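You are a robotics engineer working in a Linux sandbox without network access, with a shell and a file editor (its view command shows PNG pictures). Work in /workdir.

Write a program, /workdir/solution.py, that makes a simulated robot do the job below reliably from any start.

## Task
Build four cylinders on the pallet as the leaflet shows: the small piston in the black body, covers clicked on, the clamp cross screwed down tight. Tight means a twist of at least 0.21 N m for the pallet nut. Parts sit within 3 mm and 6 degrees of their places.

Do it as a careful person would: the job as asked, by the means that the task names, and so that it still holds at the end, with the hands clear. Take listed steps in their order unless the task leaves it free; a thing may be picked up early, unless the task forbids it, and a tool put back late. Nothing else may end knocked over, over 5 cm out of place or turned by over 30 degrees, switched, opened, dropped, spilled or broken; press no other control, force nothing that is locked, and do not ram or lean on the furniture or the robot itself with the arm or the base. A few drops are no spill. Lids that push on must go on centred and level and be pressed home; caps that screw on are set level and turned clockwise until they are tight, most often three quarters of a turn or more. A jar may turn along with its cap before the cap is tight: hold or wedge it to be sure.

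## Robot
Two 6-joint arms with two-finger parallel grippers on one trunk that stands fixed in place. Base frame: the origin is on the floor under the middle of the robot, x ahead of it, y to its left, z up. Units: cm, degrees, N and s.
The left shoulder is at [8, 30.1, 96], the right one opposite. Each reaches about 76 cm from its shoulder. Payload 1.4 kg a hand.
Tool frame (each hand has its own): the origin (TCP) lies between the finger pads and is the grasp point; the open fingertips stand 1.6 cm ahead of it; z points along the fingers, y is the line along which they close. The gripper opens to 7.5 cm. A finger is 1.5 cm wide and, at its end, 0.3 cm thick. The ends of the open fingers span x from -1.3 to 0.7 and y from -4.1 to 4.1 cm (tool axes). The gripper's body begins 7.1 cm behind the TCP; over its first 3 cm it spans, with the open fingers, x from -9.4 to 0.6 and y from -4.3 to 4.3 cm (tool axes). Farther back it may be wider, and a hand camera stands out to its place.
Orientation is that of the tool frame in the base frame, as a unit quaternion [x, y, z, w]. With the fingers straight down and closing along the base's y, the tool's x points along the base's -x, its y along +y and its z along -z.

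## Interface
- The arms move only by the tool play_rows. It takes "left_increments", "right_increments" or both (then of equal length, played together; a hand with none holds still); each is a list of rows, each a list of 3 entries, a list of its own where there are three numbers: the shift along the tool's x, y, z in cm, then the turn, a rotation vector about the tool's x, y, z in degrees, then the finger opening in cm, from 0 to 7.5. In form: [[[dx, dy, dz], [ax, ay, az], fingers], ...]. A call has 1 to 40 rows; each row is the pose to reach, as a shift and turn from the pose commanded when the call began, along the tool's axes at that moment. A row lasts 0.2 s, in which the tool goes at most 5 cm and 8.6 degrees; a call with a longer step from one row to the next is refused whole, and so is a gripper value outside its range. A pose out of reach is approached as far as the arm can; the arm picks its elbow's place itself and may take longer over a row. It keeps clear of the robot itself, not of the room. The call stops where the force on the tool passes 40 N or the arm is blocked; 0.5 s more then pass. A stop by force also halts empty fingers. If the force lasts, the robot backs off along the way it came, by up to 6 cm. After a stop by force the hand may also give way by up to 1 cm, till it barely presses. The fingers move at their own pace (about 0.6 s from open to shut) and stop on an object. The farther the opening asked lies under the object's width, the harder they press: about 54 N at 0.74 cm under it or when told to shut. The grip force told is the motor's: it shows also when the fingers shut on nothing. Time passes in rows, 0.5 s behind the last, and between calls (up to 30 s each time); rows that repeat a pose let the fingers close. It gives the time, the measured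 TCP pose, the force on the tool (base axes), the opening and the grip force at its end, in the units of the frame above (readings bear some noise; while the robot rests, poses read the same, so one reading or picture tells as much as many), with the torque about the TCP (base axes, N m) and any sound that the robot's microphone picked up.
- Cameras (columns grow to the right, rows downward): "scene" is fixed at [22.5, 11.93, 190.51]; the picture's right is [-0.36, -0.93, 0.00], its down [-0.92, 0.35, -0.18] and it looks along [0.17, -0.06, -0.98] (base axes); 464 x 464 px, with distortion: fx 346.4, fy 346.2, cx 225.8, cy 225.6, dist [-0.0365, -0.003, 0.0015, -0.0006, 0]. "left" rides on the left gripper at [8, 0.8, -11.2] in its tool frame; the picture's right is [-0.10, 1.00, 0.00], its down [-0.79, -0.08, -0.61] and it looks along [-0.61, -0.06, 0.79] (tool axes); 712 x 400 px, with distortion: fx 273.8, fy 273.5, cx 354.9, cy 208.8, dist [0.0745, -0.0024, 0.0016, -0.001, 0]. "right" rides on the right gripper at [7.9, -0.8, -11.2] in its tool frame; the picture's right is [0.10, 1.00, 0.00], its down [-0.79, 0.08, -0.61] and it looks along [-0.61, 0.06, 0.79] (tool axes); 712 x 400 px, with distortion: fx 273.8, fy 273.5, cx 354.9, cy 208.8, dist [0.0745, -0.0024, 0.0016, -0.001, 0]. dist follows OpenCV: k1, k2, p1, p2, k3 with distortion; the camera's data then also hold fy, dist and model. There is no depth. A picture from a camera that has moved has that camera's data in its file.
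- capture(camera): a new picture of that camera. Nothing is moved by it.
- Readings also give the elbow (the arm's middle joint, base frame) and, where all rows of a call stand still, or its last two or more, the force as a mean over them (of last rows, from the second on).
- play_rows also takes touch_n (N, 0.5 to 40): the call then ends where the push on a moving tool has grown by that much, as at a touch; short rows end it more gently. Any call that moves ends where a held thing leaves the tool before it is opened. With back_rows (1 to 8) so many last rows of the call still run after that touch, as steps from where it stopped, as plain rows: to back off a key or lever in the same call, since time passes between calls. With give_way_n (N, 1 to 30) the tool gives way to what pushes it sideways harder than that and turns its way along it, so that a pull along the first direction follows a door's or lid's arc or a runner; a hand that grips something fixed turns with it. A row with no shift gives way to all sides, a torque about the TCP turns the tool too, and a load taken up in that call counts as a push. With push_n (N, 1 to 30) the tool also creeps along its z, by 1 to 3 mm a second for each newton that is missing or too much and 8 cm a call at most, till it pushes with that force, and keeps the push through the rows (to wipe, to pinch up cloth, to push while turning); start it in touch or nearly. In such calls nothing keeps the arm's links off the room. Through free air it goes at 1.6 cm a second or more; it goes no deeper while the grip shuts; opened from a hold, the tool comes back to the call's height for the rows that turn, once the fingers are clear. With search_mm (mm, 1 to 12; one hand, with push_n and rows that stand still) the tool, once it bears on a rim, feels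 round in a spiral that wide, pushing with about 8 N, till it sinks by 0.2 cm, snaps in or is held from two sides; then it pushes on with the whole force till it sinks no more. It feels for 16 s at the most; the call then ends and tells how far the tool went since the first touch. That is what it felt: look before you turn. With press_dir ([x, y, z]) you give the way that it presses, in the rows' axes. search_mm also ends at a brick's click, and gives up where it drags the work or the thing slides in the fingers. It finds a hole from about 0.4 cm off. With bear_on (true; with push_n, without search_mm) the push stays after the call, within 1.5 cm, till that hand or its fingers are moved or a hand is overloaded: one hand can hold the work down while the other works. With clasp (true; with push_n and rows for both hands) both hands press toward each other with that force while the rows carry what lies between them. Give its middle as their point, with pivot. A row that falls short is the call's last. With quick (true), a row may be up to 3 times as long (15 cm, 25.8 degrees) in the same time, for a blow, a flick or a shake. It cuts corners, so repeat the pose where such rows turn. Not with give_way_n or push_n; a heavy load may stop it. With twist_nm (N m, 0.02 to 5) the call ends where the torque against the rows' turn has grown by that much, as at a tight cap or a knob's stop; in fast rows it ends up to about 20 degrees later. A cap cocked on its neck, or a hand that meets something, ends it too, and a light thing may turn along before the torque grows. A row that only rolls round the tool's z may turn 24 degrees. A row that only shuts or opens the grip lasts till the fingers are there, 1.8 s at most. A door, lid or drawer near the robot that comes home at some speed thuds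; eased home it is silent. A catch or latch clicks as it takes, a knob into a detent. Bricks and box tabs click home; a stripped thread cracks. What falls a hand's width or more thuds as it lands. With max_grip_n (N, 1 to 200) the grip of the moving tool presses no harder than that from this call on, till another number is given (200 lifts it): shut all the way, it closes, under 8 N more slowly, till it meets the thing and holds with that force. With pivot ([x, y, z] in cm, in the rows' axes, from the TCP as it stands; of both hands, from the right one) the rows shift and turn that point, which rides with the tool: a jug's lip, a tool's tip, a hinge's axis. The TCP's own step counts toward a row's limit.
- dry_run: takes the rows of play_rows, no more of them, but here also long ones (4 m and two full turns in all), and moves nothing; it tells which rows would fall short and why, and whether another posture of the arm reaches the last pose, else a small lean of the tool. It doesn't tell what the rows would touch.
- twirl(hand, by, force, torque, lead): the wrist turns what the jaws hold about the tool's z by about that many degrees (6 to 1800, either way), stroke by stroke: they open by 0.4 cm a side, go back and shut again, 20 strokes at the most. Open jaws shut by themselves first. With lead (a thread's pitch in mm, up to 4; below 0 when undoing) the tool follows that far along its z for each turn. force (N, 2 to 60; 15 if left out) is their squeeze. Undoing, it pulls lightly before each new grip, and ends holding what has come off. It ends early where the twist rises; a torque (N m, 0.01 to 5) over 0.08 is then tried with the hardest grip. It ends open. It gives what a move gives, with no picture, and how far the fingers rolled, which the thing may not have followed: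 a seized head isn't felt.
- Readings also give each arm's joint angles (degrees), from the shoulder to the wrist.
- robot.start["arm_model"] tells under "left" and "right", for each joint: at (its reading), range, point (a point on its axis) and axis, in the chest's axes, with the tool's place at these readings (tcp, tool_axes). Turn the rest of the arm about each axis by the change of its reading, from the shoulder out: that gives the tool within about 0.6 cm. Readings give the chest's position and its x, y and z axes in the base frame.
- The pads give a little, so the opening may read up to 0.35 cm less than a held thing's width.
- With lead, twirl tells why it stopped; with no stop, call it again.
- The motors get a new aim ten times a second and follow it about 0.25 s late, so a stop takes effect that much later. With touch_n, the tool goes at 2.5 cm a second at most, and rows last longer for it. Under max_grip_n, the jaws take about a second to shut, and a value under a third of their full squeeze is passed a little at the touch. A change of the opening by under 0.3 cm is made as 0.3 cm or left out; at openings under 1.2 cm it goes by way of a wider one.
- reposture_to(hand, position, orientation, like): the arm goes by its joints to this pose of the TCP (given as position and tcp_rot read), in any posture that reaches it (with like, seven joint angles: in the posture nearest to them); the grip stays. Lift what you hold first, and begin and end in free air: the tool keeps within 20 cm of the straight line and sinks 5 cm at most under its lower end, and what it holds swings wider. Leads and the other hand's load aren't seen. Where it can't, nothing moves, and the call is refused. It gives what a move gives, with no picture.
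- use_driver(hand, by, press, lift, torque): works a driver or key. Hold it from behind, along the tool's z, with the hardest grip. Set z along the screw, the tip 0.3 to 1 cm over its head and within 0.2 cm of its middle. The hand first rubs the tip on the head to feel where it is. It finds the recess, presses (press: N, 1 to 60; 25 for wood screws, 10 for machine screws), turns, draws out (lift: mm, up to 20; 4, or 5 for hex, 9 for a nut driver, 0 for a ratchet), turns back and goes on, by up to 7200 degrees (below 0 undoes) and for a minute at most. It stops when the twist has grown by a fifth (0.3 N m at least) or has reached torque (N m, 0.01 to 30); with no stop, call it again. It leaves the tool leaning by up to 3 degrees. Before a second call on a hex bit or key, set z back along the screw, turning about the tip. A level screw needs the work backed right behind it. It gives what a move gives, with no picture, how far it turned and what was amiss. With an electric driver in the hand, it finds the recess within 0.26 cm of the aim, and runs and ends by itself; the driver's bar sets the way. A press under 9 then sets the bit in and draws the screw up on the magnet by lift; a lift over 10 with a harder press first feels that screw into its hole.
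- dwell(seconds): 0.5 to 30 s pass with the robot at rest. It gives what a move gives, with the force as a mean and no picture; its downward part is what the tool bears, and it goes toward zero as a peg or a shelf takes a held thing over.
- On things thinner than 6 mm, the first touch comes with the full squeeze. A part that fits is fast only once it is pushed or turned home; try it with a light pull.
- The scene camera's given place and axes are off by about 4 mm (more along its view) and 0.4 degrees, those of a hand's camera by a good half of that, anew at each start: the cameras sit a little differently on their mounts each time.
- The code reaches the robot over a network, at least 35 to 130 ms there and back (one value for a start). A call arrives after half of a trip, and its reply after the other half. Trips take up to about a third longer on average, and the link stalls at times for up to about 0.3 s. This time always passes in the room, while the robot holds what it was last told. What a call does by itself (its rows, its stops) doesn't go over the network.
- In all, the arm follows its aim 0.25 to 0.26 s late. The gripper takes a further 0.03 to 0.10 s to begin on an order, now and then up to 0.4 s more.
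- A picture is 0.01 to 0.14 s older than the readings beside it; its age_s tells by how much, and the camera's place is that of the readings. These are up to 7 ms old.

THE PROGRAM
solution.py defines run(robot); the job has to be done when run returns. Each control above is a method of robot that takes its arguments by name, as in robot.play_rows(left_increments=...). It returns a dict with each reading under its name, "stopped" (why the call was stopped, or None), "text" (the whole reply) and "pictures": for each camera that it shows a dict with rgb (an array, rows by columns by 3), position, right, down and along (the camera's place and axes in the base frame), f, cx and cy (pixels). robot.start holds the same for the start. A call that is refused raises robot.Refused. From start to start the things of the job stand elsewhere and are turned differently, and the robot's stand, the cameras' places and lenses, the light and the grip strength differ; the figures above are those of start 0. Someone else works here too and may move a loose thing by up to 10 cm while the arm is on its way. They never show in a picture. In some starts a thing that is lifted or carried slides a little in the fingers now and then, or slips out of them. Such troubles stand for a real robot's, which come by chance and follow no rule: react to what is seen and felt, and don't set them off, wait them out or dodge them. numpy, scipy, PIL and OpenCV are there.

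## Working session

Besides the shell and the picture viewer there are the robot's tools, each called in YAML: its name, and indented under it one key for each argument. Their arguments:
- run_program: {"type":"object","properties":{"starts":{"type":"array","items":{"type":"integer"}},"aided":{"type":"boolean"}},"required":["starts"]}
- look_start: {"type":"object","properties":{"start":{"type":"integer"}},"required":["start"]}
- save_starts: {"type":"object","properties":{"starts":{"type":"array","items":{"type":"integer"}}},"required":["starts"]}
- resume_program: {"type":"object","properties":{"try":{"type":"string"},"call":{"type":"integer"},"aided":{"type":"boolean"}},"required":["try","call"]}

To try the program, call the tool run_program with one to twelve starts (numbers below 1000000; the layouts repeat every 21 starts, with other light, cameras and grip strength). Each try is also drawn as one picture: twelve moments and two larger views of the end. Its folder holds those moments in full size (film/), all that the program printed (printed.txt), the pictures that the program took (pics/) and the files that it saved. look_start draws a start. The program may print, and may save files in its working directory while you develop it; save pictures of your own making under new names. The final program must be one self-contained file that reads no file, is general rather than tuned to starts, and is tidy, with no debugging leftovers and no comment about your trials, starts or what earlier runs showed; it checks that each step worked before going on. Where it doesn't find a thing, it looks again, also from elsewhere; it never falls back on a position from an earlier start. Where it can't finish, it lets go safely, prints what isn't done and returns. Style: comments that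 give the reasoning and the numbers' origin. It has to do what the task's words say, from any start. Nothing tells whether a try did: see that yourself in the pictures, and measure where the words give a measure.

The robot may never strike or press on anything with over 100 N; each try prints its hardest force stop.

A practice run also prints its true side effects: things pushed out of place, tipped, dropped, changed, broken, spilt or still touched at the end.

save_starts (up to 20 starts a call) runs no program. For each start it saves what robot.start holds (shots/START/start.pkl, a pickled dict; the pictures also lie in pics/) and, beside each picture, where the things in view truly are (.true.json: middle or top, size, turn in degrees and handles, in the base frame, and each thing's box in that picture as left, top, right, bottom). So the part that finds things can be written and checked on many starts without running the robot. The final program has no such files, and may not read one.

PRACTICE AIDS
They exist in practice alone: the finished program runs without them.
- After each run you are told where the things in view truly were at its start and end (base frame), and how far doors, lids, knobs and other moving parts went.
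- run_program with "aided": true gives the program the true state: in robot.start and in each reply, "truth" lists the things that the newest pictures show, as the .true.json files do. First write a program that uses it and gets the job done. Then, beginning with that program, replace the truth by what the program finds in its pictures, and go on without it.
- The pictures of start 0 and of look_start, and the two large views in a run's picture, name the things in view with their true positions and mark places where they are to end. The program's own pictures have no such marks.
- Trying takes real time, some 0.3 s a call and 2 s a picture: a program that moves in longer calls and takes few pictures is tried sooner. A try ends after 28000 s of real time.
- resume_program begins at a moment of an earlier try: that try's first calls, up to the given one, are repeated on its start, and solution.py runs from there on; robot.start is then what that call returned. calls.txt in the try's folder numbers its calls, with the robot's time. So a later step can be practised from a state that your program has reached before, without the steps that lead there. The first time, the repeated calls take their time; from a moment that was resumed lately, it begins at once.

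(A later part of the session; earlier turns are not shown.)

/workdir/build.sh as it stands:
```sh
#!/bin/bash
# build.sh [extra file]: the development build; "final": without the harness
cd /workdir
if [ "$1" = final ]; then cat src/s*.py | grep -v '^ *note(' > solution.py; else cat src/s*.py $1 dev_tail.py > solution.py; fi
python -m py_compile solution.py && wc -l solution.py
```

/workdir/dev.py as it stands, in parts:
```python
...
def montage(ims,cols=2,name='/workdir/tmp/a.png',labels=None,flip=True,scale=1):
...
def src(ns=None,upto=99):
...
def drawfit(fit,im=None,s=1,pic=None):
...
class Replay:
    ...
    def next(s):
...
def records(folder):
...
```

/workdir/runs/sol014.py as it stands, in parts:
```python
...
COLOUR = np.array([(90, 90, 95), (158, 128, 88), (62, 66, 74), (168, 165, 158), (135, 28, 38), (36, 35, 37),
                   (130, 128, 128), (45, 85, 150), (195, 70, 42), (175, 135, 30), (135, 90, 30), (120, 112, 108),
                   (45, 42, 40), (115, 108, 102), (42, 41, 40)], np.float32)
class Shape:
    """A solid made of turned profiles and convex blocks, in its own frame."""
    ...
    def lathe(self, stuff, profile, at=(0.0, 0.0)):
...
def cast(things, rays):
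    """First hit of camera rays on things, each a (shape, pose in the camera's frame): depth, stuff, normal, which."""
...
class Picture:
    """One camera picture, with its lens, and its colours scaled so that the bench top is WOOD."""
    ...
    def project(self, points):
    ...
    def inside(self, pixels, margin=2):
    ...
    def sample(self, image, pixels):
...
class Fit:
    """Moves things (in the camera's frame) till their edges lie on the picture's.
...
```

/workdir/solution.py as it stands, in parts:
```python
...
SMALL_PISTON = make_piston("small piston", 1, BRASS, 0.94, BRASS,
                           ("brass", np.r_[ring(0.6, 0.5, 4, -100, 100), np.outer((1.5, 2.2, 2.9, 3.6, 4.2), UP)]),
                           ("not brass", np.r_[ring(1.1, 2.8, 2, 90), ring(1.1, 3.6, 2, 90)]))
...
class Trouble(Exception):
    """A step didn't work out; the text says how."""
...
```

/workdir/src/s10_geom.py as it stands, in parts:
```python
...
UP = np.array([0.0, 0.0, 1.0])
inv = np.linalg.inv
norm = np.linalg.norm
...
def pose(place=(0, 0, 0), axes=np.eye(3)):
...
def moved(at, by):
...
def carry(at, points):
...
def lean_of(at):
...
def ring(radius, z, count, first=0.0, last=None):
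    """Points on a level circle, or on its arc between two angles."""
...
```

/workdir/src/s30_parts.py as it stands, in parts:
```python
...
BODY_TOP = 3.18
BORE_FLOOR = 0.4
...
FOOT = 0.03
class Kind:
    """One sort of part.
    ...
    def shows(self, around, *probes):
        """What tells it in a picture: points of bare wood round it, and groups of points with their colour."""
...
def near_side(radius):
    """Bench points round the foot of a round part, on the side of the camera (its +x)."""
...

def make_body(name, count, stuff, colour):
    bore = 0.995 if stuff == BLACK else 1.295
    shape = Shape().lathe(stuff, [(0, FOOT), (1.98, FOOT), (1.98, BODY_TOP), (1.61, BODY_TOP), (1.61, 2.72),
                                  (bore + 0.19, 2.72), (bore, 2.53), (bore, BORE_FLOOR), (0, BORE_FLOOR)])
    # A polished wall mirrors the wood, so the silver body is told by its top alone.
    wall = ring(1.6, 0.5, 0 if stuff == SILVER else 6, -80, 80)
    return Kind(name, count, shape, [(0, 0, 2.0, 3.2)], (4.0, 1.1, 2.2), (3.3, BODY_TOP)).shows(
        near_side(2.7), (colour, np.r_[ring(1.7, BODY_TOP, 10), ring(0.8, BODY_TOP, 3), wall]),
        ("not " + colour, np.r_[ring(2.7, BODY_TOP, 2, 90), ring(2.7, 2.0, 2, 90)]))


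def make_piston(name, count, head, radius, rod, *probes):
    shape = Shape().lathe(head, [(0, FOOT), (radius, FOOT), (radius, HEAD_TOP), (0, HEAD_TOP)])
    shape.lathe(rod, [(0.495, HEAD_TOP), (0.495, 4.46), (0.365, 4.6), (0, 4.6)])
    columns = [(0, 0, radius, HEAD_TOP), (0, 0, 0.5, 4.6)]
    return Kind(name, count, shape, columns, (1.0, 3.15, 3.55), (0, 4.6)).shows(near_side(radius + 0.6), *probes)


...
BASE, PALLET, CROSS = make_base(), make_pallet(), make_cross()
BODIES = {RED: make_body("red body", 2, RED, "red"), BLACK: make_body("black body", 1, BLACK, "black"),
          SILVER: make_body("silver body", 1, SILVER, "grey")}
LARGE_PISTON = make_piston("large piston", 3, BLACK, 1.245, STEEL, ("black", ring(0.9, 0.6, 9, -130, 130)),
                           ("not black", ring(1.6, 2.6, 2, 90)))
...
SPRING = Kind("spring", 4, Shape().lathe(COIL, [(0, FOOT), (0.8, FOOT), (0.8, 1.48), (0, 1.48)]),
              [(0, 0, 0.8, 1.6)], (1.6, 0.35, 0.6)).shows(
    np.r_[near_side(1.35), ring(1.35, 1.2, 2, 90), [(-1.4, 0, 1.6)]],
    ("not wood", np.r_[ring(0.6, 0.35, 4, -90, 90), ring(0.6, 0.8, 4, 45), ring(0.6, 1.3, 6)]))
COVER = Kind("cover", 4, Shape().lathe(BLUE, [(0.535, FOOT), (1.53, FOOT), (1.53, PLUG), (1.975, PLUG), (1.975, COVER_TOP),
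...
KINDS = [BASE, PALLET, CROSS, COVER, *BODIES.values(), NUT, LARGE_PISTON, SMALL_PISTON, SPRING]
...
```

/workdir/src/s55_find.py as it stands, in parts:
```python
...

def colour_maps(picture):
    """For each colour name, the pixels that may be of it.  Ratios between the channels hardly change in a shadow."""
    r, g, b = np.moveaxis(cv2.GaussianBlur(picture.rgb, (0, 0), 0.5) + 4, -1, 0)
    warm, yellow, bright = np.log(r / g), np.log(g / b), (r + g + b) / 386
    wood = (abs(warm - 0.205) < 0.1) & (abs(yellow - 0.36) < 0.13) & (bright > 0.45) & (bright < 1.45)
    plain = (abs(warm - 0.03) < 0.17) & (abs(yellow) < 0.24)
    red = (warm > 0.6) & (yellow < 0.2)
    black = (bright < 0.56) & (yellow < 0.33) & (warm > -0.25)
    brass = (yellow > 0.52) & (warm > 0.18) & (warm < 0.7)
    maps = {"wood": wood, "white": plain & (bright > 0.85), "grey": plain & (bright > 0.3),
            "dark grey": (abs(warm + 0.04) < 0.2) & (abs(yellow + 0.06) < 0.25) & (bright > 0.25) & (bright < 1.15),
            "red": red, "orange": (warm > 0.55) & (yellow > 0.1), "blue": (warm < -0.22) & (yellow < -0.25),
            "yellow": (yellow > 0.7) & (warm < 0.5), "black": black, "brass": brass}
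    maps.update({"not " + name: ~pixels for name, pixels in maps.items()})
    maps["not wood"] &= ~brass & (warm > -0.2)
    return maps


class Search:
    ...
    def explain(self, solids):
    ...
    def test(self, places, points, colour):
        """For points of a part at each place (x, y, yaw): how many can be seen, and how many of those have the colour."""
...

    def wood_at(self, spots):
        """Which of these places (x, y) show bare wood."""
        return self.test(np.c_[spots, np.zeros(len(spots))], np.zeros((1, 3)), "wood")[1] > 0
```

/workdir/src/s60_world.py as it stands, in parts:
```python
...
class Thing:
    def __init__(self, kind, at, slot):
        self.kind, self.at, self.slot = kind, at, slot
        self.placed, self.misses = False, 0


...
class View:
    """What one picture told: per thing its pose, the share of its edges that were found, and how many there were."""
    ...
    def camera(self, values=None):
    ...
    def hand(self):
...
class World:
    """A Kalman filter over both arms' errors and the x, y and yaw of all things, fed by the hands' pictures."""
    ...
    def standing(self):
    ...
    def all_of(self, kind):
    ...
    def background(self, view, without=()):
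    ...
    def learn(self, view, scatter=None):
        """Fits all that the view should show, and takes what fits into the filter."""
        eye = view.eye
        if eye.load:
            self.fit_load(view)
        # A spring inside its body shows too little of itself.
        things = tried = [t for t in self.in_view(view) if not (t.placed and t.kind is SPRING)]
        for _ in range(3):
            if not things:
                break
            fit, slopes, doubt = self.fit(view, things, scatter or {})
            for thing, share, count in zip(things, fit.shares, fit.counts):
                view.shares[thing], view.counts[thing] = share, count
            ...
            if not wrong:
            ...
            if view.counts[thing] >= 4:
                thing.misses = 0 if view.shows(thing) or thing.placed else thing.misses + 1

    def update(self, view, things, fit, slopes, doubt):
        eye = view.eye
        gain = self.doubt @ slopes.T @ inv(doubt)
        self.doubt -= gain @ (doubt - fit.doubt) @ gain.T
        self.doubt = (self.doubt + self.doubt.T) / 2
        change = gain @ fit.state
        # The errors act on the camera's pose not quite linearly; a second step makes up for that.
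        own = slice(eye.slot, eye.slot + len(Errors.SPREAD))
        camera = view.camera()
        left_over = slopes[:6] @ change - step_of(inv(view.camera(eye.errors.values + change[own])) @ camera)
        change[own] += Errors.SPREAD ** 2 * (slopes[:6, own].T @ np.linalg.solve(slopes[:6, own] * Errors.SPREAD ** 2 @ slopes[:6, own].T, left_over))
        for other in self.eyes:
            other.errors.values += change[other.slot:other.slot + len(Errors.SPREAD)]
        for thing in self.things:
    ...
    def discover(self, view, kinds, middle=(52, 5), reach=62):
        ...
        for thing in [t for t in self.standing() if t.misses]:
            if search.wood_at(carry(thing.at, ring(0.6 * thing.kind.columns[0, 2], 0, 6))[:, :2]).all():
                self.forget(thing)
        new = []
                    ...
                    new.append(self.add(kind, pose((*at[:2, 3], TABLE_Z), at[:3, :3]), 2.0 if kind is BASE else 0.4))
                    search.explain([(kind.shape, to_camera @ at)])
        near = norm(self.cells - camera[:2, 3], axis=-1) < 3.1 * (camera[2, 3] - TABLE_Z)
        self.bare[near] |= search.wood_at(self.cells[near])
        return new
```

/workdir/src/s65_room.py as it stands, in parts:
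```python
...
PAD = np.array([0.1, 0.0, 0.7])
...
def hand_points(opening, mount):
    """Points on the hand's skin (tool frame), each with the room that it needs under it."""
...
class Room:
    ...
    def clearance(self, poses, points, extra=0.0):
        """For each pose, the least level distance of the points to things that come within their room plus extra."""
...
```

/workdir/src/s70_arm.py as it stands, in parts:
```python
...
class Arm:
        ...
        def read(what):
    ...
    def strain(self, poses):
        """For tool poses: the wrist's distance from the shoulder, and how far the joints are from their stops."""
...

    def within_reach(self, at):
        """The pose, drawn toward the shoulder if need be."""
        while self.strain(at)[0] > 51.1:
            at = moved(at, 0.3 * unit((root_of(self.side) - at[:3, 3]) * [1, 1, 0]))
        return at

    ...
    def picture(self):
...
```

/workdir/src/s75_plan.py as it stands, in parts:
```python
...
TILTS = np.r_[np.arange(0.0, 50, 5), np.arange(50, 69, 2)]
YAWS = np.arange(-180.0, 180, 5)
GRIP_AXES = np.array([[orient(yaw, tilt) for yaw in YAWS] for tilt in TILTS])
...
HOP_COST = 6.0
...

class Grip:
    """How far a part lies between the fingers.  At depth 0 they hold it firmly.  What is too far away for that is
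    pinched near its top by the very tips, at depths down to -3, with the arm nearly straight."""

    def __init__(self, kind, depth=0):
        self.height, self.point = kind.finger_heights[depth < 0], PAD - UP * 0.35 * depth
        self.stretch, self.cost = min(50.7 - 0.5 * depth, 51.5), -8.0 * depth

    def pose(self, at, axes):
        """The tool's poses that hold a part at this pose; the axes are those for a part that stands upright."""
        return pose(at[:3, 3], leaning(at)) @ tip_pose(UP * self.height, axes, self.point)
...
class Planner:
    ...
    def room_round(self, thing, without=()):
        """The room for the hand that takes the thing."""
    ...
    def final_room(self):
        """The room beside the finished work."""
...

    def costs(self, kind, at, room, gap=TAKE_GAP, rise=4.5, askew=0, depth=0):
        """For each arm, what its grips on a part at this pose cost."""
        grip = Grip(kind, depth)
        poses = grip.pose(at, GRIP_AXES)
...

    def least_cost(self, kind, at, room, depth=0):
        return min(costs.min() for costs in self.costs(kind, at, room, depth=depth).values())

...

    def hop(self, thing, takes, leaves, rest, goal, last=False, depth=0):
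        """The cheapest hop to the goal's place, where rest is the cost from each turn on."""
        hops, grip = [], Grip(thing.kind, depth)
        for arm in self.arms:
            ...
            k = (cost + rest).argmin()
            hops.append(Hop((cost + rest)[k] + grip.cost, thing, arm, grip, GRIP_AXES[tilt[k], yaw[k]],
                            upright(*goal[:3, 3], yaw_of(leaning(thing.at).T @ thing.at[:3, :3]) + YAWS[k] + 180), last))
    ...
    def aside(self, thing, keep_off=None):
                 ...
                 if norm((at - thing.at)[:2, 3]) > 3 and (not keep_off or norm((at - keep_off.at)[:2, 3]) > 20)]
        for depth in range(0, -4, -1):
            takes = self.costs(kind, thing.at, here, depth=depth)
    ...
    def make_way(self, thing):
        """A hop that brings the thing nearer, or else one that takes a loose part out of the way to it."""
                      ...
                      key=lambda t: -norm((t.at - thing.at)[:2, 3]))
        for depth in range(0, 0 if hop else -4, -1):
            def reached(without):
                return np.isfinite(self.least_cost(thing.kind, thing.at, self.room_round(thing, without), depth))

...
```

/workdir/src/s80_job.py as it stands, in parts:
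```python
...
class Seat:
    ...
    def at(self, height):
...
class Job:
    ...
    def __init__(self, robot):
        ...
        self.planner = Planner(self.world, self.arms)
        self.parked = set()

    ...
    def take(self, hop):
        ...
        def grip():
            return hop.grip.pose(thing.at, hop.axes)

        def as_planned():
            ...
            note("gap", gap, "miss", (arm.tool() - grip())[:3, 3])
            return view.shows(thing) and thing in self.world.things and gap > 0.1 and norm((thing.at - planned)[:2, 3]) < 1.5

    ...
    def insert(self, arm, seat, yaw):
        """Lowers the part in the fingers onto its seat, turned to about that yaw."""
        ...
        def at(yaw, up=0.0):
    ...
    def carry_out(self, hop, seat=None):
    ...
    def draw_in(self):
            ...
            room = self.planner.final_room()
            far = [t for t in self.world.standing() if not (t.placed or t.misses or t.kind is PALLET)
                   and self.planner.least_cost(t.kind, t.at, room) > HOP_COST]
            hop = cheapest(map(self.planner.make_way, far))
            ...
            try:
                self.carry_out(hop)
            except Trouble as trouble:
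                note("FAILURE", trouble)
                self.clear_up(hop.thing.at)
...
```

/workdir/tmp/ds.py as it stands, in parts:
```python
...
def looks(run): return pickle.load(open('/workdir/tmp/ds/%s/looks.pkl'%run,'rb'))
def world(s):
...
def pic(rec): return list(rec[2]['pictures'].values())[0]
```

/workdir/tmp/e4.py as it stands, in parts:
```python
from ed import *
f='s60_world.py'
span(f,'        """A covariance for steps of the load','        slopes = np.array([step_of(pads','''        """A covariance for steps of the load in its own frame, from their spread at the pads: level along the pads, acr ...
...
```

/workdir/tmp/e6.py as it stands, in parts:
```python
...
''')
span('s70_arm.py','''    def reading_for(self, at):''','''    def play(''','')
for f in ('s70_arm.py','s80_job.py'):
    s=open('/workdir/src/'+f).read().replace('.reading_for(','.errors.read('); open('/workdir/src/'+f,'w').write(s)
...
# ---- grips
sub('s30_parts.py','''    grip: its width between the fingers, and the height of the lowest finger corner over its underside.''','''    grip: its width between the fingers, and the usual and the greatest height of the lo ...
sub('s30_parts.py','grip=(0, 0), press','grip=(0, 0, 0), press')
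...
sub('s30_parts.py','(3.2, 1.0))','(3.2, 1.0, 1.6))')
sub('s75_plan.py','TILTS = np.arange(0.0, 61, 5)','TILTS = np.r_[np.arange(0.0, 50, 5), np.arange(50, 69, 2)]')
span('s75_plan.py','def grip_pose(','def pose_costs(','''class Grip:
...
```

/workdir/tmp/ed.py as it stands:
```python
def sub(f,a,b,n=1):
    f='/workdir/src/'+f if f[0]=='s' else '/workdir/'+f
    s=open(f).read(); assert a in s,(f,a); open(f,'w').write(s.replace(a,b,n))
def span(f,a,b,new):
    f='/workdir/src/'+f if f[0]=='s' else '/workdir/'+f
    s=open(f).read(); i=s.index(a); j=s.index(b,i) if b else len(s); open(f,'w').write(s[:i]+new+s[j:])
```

```bash
cd /workdir/tmp; cat > b2.py <<'E'
from ds import *
import collections
st=collections.defaultdict(list); ims=[]
for run in sys.argv[1:]:
    L=looks(run); R=dev.records('/workdir/runs/'+run)
    caps=[i for i,r in enumerate(R) if r[0]=='capture']
    for k,l in enumerate(L[:45]):
        n=caps[k]
        if k<12: continue
        w=world({**l['after'],'doubt':np.eye(300)}); eye=w.eyes[l['eye']]
        for i,t in enumerate(w.things):
            if t.kind.name=='silver body' and not t.placed and t is not eye.load and l['shares'].get(i,(0,0))[1]>10:
                v=View(Picture(pic(R[n]),eye.gain),eye,l['read']); tc=inv(v.camera())
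                f=Fit(v.picture,[(t.kind.shape,tc@t.at)],np.diag([.01]*6+[.1,.1,.05,.2,.2,.01])**2,w.background(v,[t]),v.hand(),(4,2))
                e=f.edges
                if e is None: continue
                for num,a,b,fo in zip(e.number,*e.stuff,f.found): st[int(num),int(min(a,b)),int(max(a,b))].append(fo)
                if l['shares'][i][0]<.5 and len(ims)<24 and k%2:
                    u,vv=v.picture.project(carry(tc@t.at,UP*1.6)).astype(int); im=np.pad(dev.drawfit(f,s=3),((150,150),(150,150),(0,0)))[max(0,vv*3):vv*3+300,max(0,u*3):u*3+300]
                    if im.shape[:2]==(300,300): ims.append(cv2.resize(im,(220,220),interpolation=cv2.INTER_AREA))
for k,v in sorted(st.items()):
    if len(v)>30: print(k,len(v),'%.2f'%np.mean(v))
dev.montage(ims,6)
E
python b2.py 014_start{1,2,6,8,9,11}
```

```text
(1, 1, 6) 1199 0.51
(2, 1, 6) 1573 0.80
(2, 6, 6) 887 0.63
(3, 1, 6) 33 0.85
(3, 6, 6) 1739 0.72
(4, 6, 6) 138 0.54
(5, 6, 6) 76 0.66
(6, 6, 6) 61 0.43
(7, 6, 6) 64 0.48
(21, 1, 6) 1286 0.77
(21, 6, 7) 49 0.31
```

View /workdir/tmp/a.png

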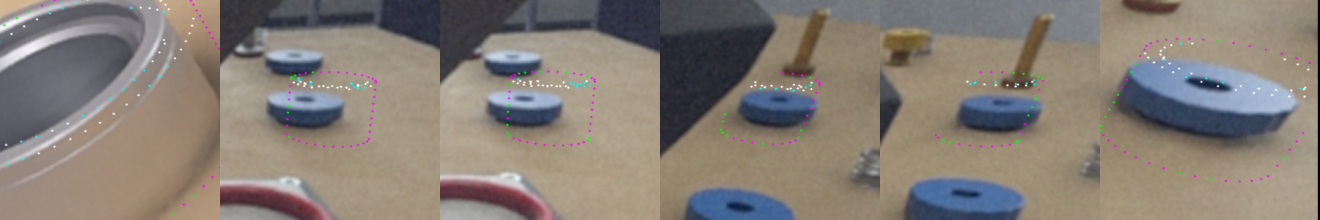

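```bash
cd /workdir/tmp; cat > e7.py <<'E'
from ed import *
span('s30_parts.py','def make_body(','def make_piston(','''def make_body(name, count, stuff, top, wall):
    bore = 0.995 if stuff == BLACK else 1.295
    shape = Shape().lathe(stuff, [(0, FOOT), (1.98, FOOT), (1.98, BODY_TOP), (1.61, BODY_TOP), (1.61, 2.72),
                                  (bore + 0.19, 2.72), (bore, 2.53), (bore, BORE_FLOOR), (0, BORE_FLOOR)])
    beside = np.r_[ring(2.7, BODY_TOP, 2, 90), ring(2.7, 2.0, 2, 90)]
    return Kind(name, count, shape, [(0, 0, 2.0, 3.2)], (4.0, 1.1, 2.2), (3.3, BODY_TOP)).shows(
        near_side(2.7), (top, np.r_[ring(1.7, BODY_TOP, 10), ring(0.8, BODY_TOP, 3)]), (wall, ring(1.7, 0.8, 7, -70, 70)),
        ("not " + (top if stuff == SILVER else wall), beside))


''')
sub('s30_parts.py','''BODIES = {RED: make_body("red body", 2, RED, "red"), BLACK: make_body("black body", 1, BLACK, "black"),
          SILVER: make_body("silver body", 1, SILVER, "grey")}''','''# Under a lamp the black body's top shines as brightly as the silver one's.  Only their walls tell them apart.
BODIES = {RED: make_body("red body", 2, RED, "red", "red"), BLACK: make_body("black body", 1, BLACK, "not wood", "black"),
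          SILVER: make_body("silver body", 1, SILVER, "grey", "mirror")}''')
sub('s55_find.py','''"black": black, "brass": brass}''','''"black": black, "brass": brass,
            "mirror": (bright > BLACK_WALL) & (abs(warm - 0.12) < 0.2) & (abs(yellow - 0.2) < 0.3)}''')
sub('s55_find.py','''def colour_maps(picture):''','''# The black body's wall shows a quarter of the wood's brightness, and the silver one's three quarters.
BLACK_WALL = 0.45


def colour_maps(picture):''')
sub('s60_world.py','''        self.placed, self.misses = False, 0
''','''        # How often in a row it hasn't shown where it should, and how bright its wall has looked.
        self.placed, self.misses, self.shades = False, 0, []
''')
sub('s60_world.py','''                thing.misses = 0 if view.shows(thing) or thing.placed else thing.misses + 1
''','''                thing.misses = 0 if view.shows(thing) or thing.placed else thing.misses + 1
            if thing.kind in (BODIES[BLACK], BODIES[SILVER]) and view.shows(thing) and not thing.placed:
                self.judge_wall(view, thing)

    def judge_wall(self, view, body):
        """Black or silver: all views of the body's wall have a say."""
        camera = view.camera()
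        facing = np.degrees(np.arctan2(*carry(inv(body.at), camera[:3, 3])[1::-1]))
        points = carry(inv(camera) @ body.at, np.concatenate([ring(1.98, z, 7, facing - 55, facing + 55) for z in (1.2, 2.4)]))
        pixels = view.picture.project(points)
        seen = view.picture.inside(pixels) & (cast(self.background(view) + view.hand(), points / points[:, 2:])[0] > points[:, 2] - 0.3)
        if seen.sum() > 5:
            body.shades.append(np.median(view.picture.sample(view.picture.rgb, pixels[seen, None]).sum(-1)) / COLOUR[WOOD].sum())
            body.kind = BODIES[BLACK if np.median(body.shades) < BLACK_WALL else SILVER]
''')
sub('s55_find.py','(r + g + b) / 386','(r + g + b) / (COLOUR[WOOD].sum() + 12)')
sub('s60_world.py','''                    search.explain([(kind.shape, to_camera @ at)])
''','''                    search.explain([(kind.shape, to_camera @ at)])
                    self.things = [t for t in self.things if not (t.misses and norm(t.at[:2, 3] - at[:2, 3]) < kind.width / 2 + 1)]
''')
sub('s80_job.py','''            return view.shows(thing) and thing in self.world.things and gap > 0.1 and norm((thing.at - planned)[:2, 3]) < 1.5''','''            return (view.shows(thing) and thing in self.world.things and thing.kind is kind and gap > 0.1
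                    and norm((thing.at - planned)[:2, 3]) < 1.5)''')
sub('s80_job.py','''            far = [t for t in self.world.standing() if not (t.placed or t.misses or t.kind is PALLET)
                   and''','''            far = [t for t in self.world.standing() if not (t.placed or t.misses or t.kind is PALLET) and self.drawn.count(t) < 2
                   and''')
sub('s80_job.py','''            try:
                self.carry_out(hop)
''','''            self.drawn.append(hop.thing)
            try:
                self.carry_out(hop)
''')
sub('s80_job.py','''        self.parked = set()''','''        self.parked, self.drawn = set(), []''')
E
python e7.py; cd ..; ./build.sh; cat > tmp/sv.py <<'E'
# survey on recorded pictures, with the current source
import sys,os,time; sys.path.insert(0,'/workdir')
import dev,numpy as np
np.set_printoptions(suppress=True,precision=1,linewidth=200)
S=dev.src(); globals().update(S)
def survey(run):
    R=dev.Replay('/workdir/runs/'+run); caps=[]; last=R.start
    while len(caps)<12:
        n,k,rep=R.next()
        if n=='capture': caps.append((last,rep))
        else: last=rep
    class F:
        Refused=KeyError; start=R.start; k=0
        def play_rows(s,**kw): return {**caps[min(s.k,11)][0],'stopped':None,'text':''}
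        def capture(s,camera): s.k+=1; return caps[s.k-1][1]
    job=Job(F()); job.survey(); return job
if __name__=='__main__':
  for run in sys.argv[1:]:
    job=survey(run); W=job.world
    print(run,[(k.name, len(W.all_of(k))) for k in KINDS if len(W.all_of(k)) != k.count],[(t.kind.name,t.misses,t.at[:2,3]) for t in W.things if t.misses],[(t.kind.name[:3],np.array(t.shades).round(1).tolist()) for t in W.things if t.shades])
    room=job.planner.final_room(); t0=time.time()
    for t in W.things:
        c=job.planner.least_cost(t.kind,t.at,room)
        if c>HOP_COST and not t.placed:
            t0=time.time(); h=job.planner.make_way(t)
            print('   far',t.kind.name,t.at[:2,3],'%.1f'%c,h and (h.thing.kind.name,'%.1f'%h.cost,h.arm.name,'tilt %.0f'%(180-lean_of(h.axes)),h.grip.point[2],h.goal[:2,3]),'%.1fs'%(time.time()-t0))
E
python tmp/sv.py 015_start5 014_start{9,10,15,1,2} & python tmp/sv.py 014_start{6,8,11,12,13} 012_start{0,3,4} > tmp/o2.txt; wait; cat tmp/o2.txt
```

```text
2152 solution.py
015_start5 [] [] [('bla', [0.30000001192092896])]
   far large piston [ 80.8 -22.3] inf None 2.0s
014_start9 [] [] [('bla', [0.30000001192092896, 0.30000001192092896, 0.30000001192092896, 0.30000001192092896, 0.30000001192092896]), ('sil', [0.699999988079071, 0.800000011920929, 0.800000011920929])]
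   far red body [70.   0.2] inf ('red body', '9.0', 'left', 'tilt 58', np.float64(0.7), array([40., -3.])) 3.5s
014_start10 [] [] [('bla', [0.30000001192092896, 0.30000001192092896]), ('sil', [0.699999988079071])]
014_start15 [('red body', 1), ('silver body', 2), ('spring', 5)] [] [('sil', [0.5, 0.5, 0.4000000059604645, 0.4000000059604645, 0.5]), ('bla', [0.30000001192092896, 0.30000001192092896, 0.30000001192092896, 0.30000001192092896]), ('sil', [0.699999988079071, 0.6000000238418579, 0.800000011920929])]
014_start1 [] [] [('bla', [0.30000001192092896, 0.30000001192092896, 0.30000001192092896])]
   far red body [68.6  4.3] inf ('red body', '3.5', 'left', 'tilt 52', np.float64(0.7), array([42.,  0.])) 3.9s
014_start2 [] [] [('bla', [0.30000001192092896, 0.30000001192092896, 0.30000001192092896, 0.30000001192092896]), ('sil', [0.800000011920929])]
014_start6 [] [] [('bla', [0.30000001192092896, 0.30000001192092896]), ('sil', [0.699999988079071, 0.699999988079071, 0.699999988079071])]
014_start8 [] [] [('bla', [0.4000000059604645, 0.5, 0.30000001192092896]), ('sil', [0.6000000238418579])]
014_start11 [('red body', 1), ('silver body', 2)] [] [('sil', [0.6000000238418579, 0.5, 0.5]), ('bla', [0.4000000059604645, 0.30000001192092896, 0.30000001192092896]), ('sil', [0.699999988079071, 0.800000011920929, 0.800000011920929])]
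014_start12 [] [('small piston', 1, array([ 32.9, -22.2]))] [('bla', [0.4000000059604645, 0.30000001192092896, 0.30000001192092896, 0.4000000059604645, 0.4000000059604645, 0.30000001192092896]), ('sil', [0.800000011920929])]
014_start13 [] [] [('bla', [0.30000001192092896, 0.30000001192092896, 0.30000001192092896, 0.4000000059604645]), ('sil', [0.699999988079071])]
012_start0 [('silver body', 0)] [] [('bla', [0.30000001192092896, 0.30000001192092896, 0.30000001192092896])]
012_start3 [] [('large piston', 1, array([ 48.4, -28.6]))] [('bla', [0.30000001192092896, 0.30000001192092896, 0.30000001192092896, 0.5, 0.4000000059604645]), ('sil', [0.699999988079071, 0.699999988079071, 0.699999988079071, 0.699999988079071])]
012_start4 [('silver body', 0), ('spring', 5)] [] [('bla', [0.30000001192092896])]
```

```bash
cd /workdir/tmp; cat > b3.py <<'E'
from sv import *
ims=[]; G=S
od=World.discover
def disc(self,view,kinds,**k):
    new=od(self,view,kinds,**k)
    for t in new:
        if 'silver' in t.kind.name or (t.kind is SPRING and len(self.all_of(SPRING))>4):
            u,v=view.picture.project(carry(inv(view.camera())@t.at,UP*1.6)).astype(int)
            im=np.pad(view.picture.raw,((40,40),(40,40),(0,0)))[v:v+80,u:u+80]; ims.append((im,run[4:]+t.kind.name[:3]+str(t.at[:2,3].round())))
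    return new
World.discover=disc
for run in sys.argv[1:]: survey(run)
dev.montage([i for i,_ in ims],5,labels=[l for _,l in ims],scale=3)
E
python b3.py 014_start15 014_start11 012_start4 012_start0
```

```text
(no output)
```

View /workdir/tmp/a.png

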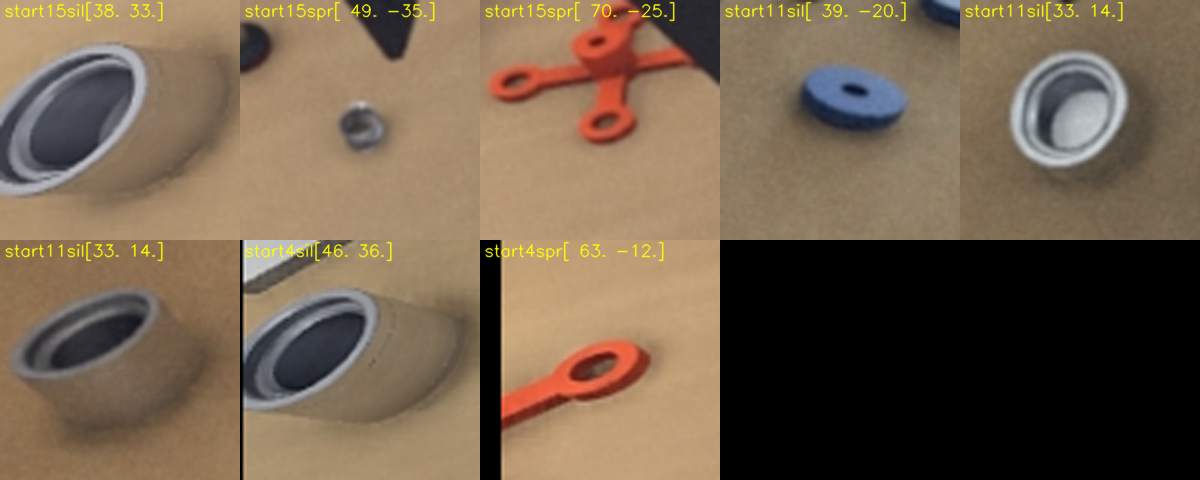

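```bash
cd /workdir/tmp; cat > e8.py <<'E'
from ed import *
sub('s30_parts.py','''1, BLACK, "not wood", "black")''','''1, BLACK, "colourless", "coal")''')
sub('s55_find.py','''            "mirror":''','''            "colourless": colourless, "coal": colourless & (bright < BLACK_WALL + 0.05),
            "mirror":''')
sub('s55_find.py','''    red = (warm''','''    colourless = (abs(warm - 0.08) < 0.26) & (abs(yellow - 0.05) < 0.3)
    red = (warm''')
sub('s55_find.py','''~brass & (warm > -0.2)''','''~brass & (abs(warm - 0.12) < 0.32)''')
span('s55_find.py','''    def wood_at(''',None,'''    def wood_at(self, spots, height=0.0):
        """Which of these places (x, y) show bare wood, or wood behind them if they lie higher."""
        return self.test(np.c_[spots, np.zeros(len(spots))], UP[None] * height, "wood")[1] > 0

''')
sub('s60_world.py','''            if search.wood_at(carry(thing.at, ring(0.6 * thing.kind.columns[0, 2], 0, 6))[:, :2]).all():
''','''            _, _, radius, top = thing.kind.columns[0]
            if all(search.wood_at(carry(thing.at, ring(0.6 * radius, 0, 6))[:, :2], height).all() for height in (0, top)):
''')
sub('s60_world.py','np.median(view.picture.sample(view.picture.rgb, pixels[seen, None]).sum(-1))','np.median(view.picture.sample(view.picture.rgb, pixels[seen, None]).sum(-1))')
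E
python e8.py; sed -i 's/np.array(t.shades).round(1).tolist()/np.array(t.shades)/' sv.py; cat > b4.py <<'E'
from sv import *
job=survey('015_start5'); W=job.world; P=job.planner; arm=job.arms[1]
t=max(W.all_of(LARGE_PISTON),key=lambda t:t.at[0,3]); print(t.at[:3,3],W.all_of(BASE)[0].at[:3,3],arm.errors.values)
room=P.room_round(t)
for d in range(0,-4,-1):
    g=Grip(t.kind,d); poses=g.pose(t.at,GRIP_AXES); st,sp=arm.strain(poses); gap=room.clearance(poses,hand_points(2.8,arm.eye.mount))
    k=st[-1].argmin(); print(d,YAWS[k],TILTS[-5:],st[-5:,k].round(2).tolist(),gap[-5:,k],arm.strain(poses+pose(UP*4.5)-np.eye(4))[0][-5:,k])
E
python b4.py & python sv.py 014_start{8,10,15,11} 012_start{0,4}; wait
```

```text
[ 80.8 -22.3  74. ] [56.1  7.1 74. ] [ 1.8  0.3 -0.5 -0.6  3.5 -0.2 -0.1 -0.5 -0.5  0.3 -1.1  0.3 -0.1 -0.1 -0.2 -0.1 -0.1  0.   0.4  0.2  0.3  0.   0.1 -0.  -0.1  0.  -0. ]
0 5.0 [60. 62. 64. 66. 68.] [54.26, 53.74, 53.24, 52.78, 52.36] [7.2 5.2 4.5 0.  0. ] [54.3 53.7 53.2 52.7 52.2]
-1 5.0 [60. 62. 64. 66. 68.] [53.95, 53.41, 52.91, 52.44, 52.01] [7.2 5.8 5.  4.4 0. ] [54.1 53.5 52.9 52.4 51.9]
-2 5.0 [60. 62. 64. 66. 68.] [53.65, 53.1, 52.59, 52.12, 51.68] [7.2 5.5 4.8 4.2 0. ] [53.8 53.2 52.6 52.  51.5]
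-3 5.0 [60. 62. 64. 66. 68.] [53.35, 52.8, 52.28, 51.8, 51.36] [7.2 5.4 4.5 4.  0. ] [53.5 52.8 52.3 51.7 51.2]
014_start8 [] [] [('bla', array([0.4, 0.5, 0.3], dtype=float32)), ('sil', array([0.6], dtype=float32))]
014_start10 [('pallet', 0)] [] [('bla', array([0.3, 0.3], dtype=float32)), ('sil', array([0.7], dtype=float32))]
014_start15 [('spring', 3)] [] [('bla', array([0.3, 0.3, 0.3, 0.3], dtype=float32)), ('sil', array([0.7, 0.6, 0.8], dtype=float32))]
014_start11 [] [] [('bla', array([0.4, 0.3, 0.3], dtype=float32)), ('sil', array([0.7, 0.8, 0.8], dtype=float32))]
012_start0 [('silver body', 0)] [] [('bla', array([0.3, 0.3, 0.3], dtype=float32))]
012_start4 [] [('silver body', 1, array([46., 36.]))] [('sil', array([0.7, 0.6], dtype=float32)), ('bla', array([0.3], dtype=float32))]
```

```bash
cd /workdir/tmp; cat > e9.py <<'E'
from ed import *
sub('s55_find.py','''    maps["not wood"] &= ~brass & (abs(warm - 0.12) < 0.32)''','''    maps["steel"] = ~wood & ~brass & (abs(warm - 0.12) < 0.32)''')
sub('s30_parts.py','''    ("not wood", np.r_[ring(0.6, 0.35, 4''','''    ("steel", np.r_[ring(0.6, 0.35, 4''')
span('s75_plan.py','class Grip:','    def pose(self','''class Grip:
    """How a part lies between the fingers.  What is too far away for a firm grip is pinched near its top, where the
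    camera clears the bench at a steeper tilt.  The straight arm (51.5 cm) may then fall short by what the fingertips
    still catch, and by the 0.4 cm to which its reach is known."""

    def __init__(self, kind, far=False):
        self.height, self.point = kind.finger_heights[far], PAD + UP * 0.35 * far
        self.stretch = 52.45 + 0.15 * kind.width if far else 50.7

''')
s=open('/workdir/src/s75_plan.py').read()
s=s.replace('askew=0, depth=0','askew=0, far=False').replace('Grip(kind, depth)','Grip(kind, far)').replace('room, depth=0','room, far=False').replace('depth=depth','far=far').replace('last=False, depth=0','last=False, far=False').replace('Grip(thing.kind, depth)','Grip(thing.kind, far)').replace('(cost + rest)[k] + grip.cost','(cost + rest)[k]').replace('for depth in range(0, -4, -1):','for far in (False, True):').replace('for depth in range(0, 0 if hop else -4, -1):','for far in () if hop else (False, True):').replace('without), depth))','without), far))')
open('/workdir/src/s75_plan.py','w').write(s)
sub('s70_arm.py','''    def within_reach(self, at):''','''    def within_reach(self, at, stretch=51.1):''')
sub('s70_arm.py','''> 51.1:
            at = moved(at, 0.3 *''','''> stretch:
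            at = moved(at, 0.1 *''')
sub('s80_job.py','return hop.grip.pose(thing.at, hop.axes)','return arm.within_reach(hop.grip.pose(thing.at, hop.axes), 51.55)')
E
python e9.py; cd ..; ./build.sh; python tmp/sv.py 015_start5 014_start{9,10} & python tmp/sv.py 014_start{15,1,2}; wait
```

```text
2155 solution.py
015_start5 [] [] [('bla', array([0.3], dtype=float32))]
   far large piston [ 80.8 -22.3] inf ('large piston', '11.4', 'right', 'tilt 66', np.float64(1.0499999999999998), array([ 52., -22.])) 1.7s
014_start9 [] [] [('bla', array([0.3, 0.3, 0.3, 0.3, 0.3], dtype=float32)), ('sil', array([0.7, 0.8, 0.8], dtype=float32))]
   far red body [70.   0.2] inf ('red body', '10.6', 'left', 'tilt 58', np.float64(0.7), array([40., -3.])) 1.9s
014_start10 [] [] [('bla', array([0.3, 0.3], dtype=float32)), ('sil', array([0.7], dtype=float32))]
014_start15 [('spring', 3)] [] [('bla', array([0.3, 0.3, 0.3, 0.3], dtype=float32)), ('sil', array([0.7, 0.6, 0.8], dtype=float32))]
014_start1 [] [] [('bla', array([0.3, 0.3, 0.3], dtype=float32))]
   far red body [68.6  4.3] inf ('red body', '3.5', 'left', 'tilt 52', np.float64(0.7), array([42.,  0.])) 2.0s
014_start2 [] [] [('bla', array([0.3, 0.3, 0.3, 0.3], dtype=float32)), ('sil', array([0.8], dtype=float32))]
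```

```bash
cd /workdir; cat > tmp/ex_short.py <<'E'
_fill = Job.fill
def _f(self, seats):
    if seats[0].kind in (SMALL_PISTON, LARGE_PISTON): raise Trouble('SHORT RUN OK')
    return _fill(self, seats)
Job.fill = _f
_find = Job.find
def _fi(self, kind):
    self.finds = getattr(self, 'finds', 0) + 1
    la = self.look_at; n = [0]
    def look_at(*a, **k):
        n[0] += 1
        if n[0] > 22: raise Trouble('not found in 22 looks: ' + kind.name)
        return la(*a, **k)
    self.look_at = look_at
    try: return _find(self, kind)
    finally: del self.look_at
Job.find = _fi
E
./build.sh tmp/ex_short.py; cp solution.py runs/sol016.py
```

```text
2172 solution.py
```

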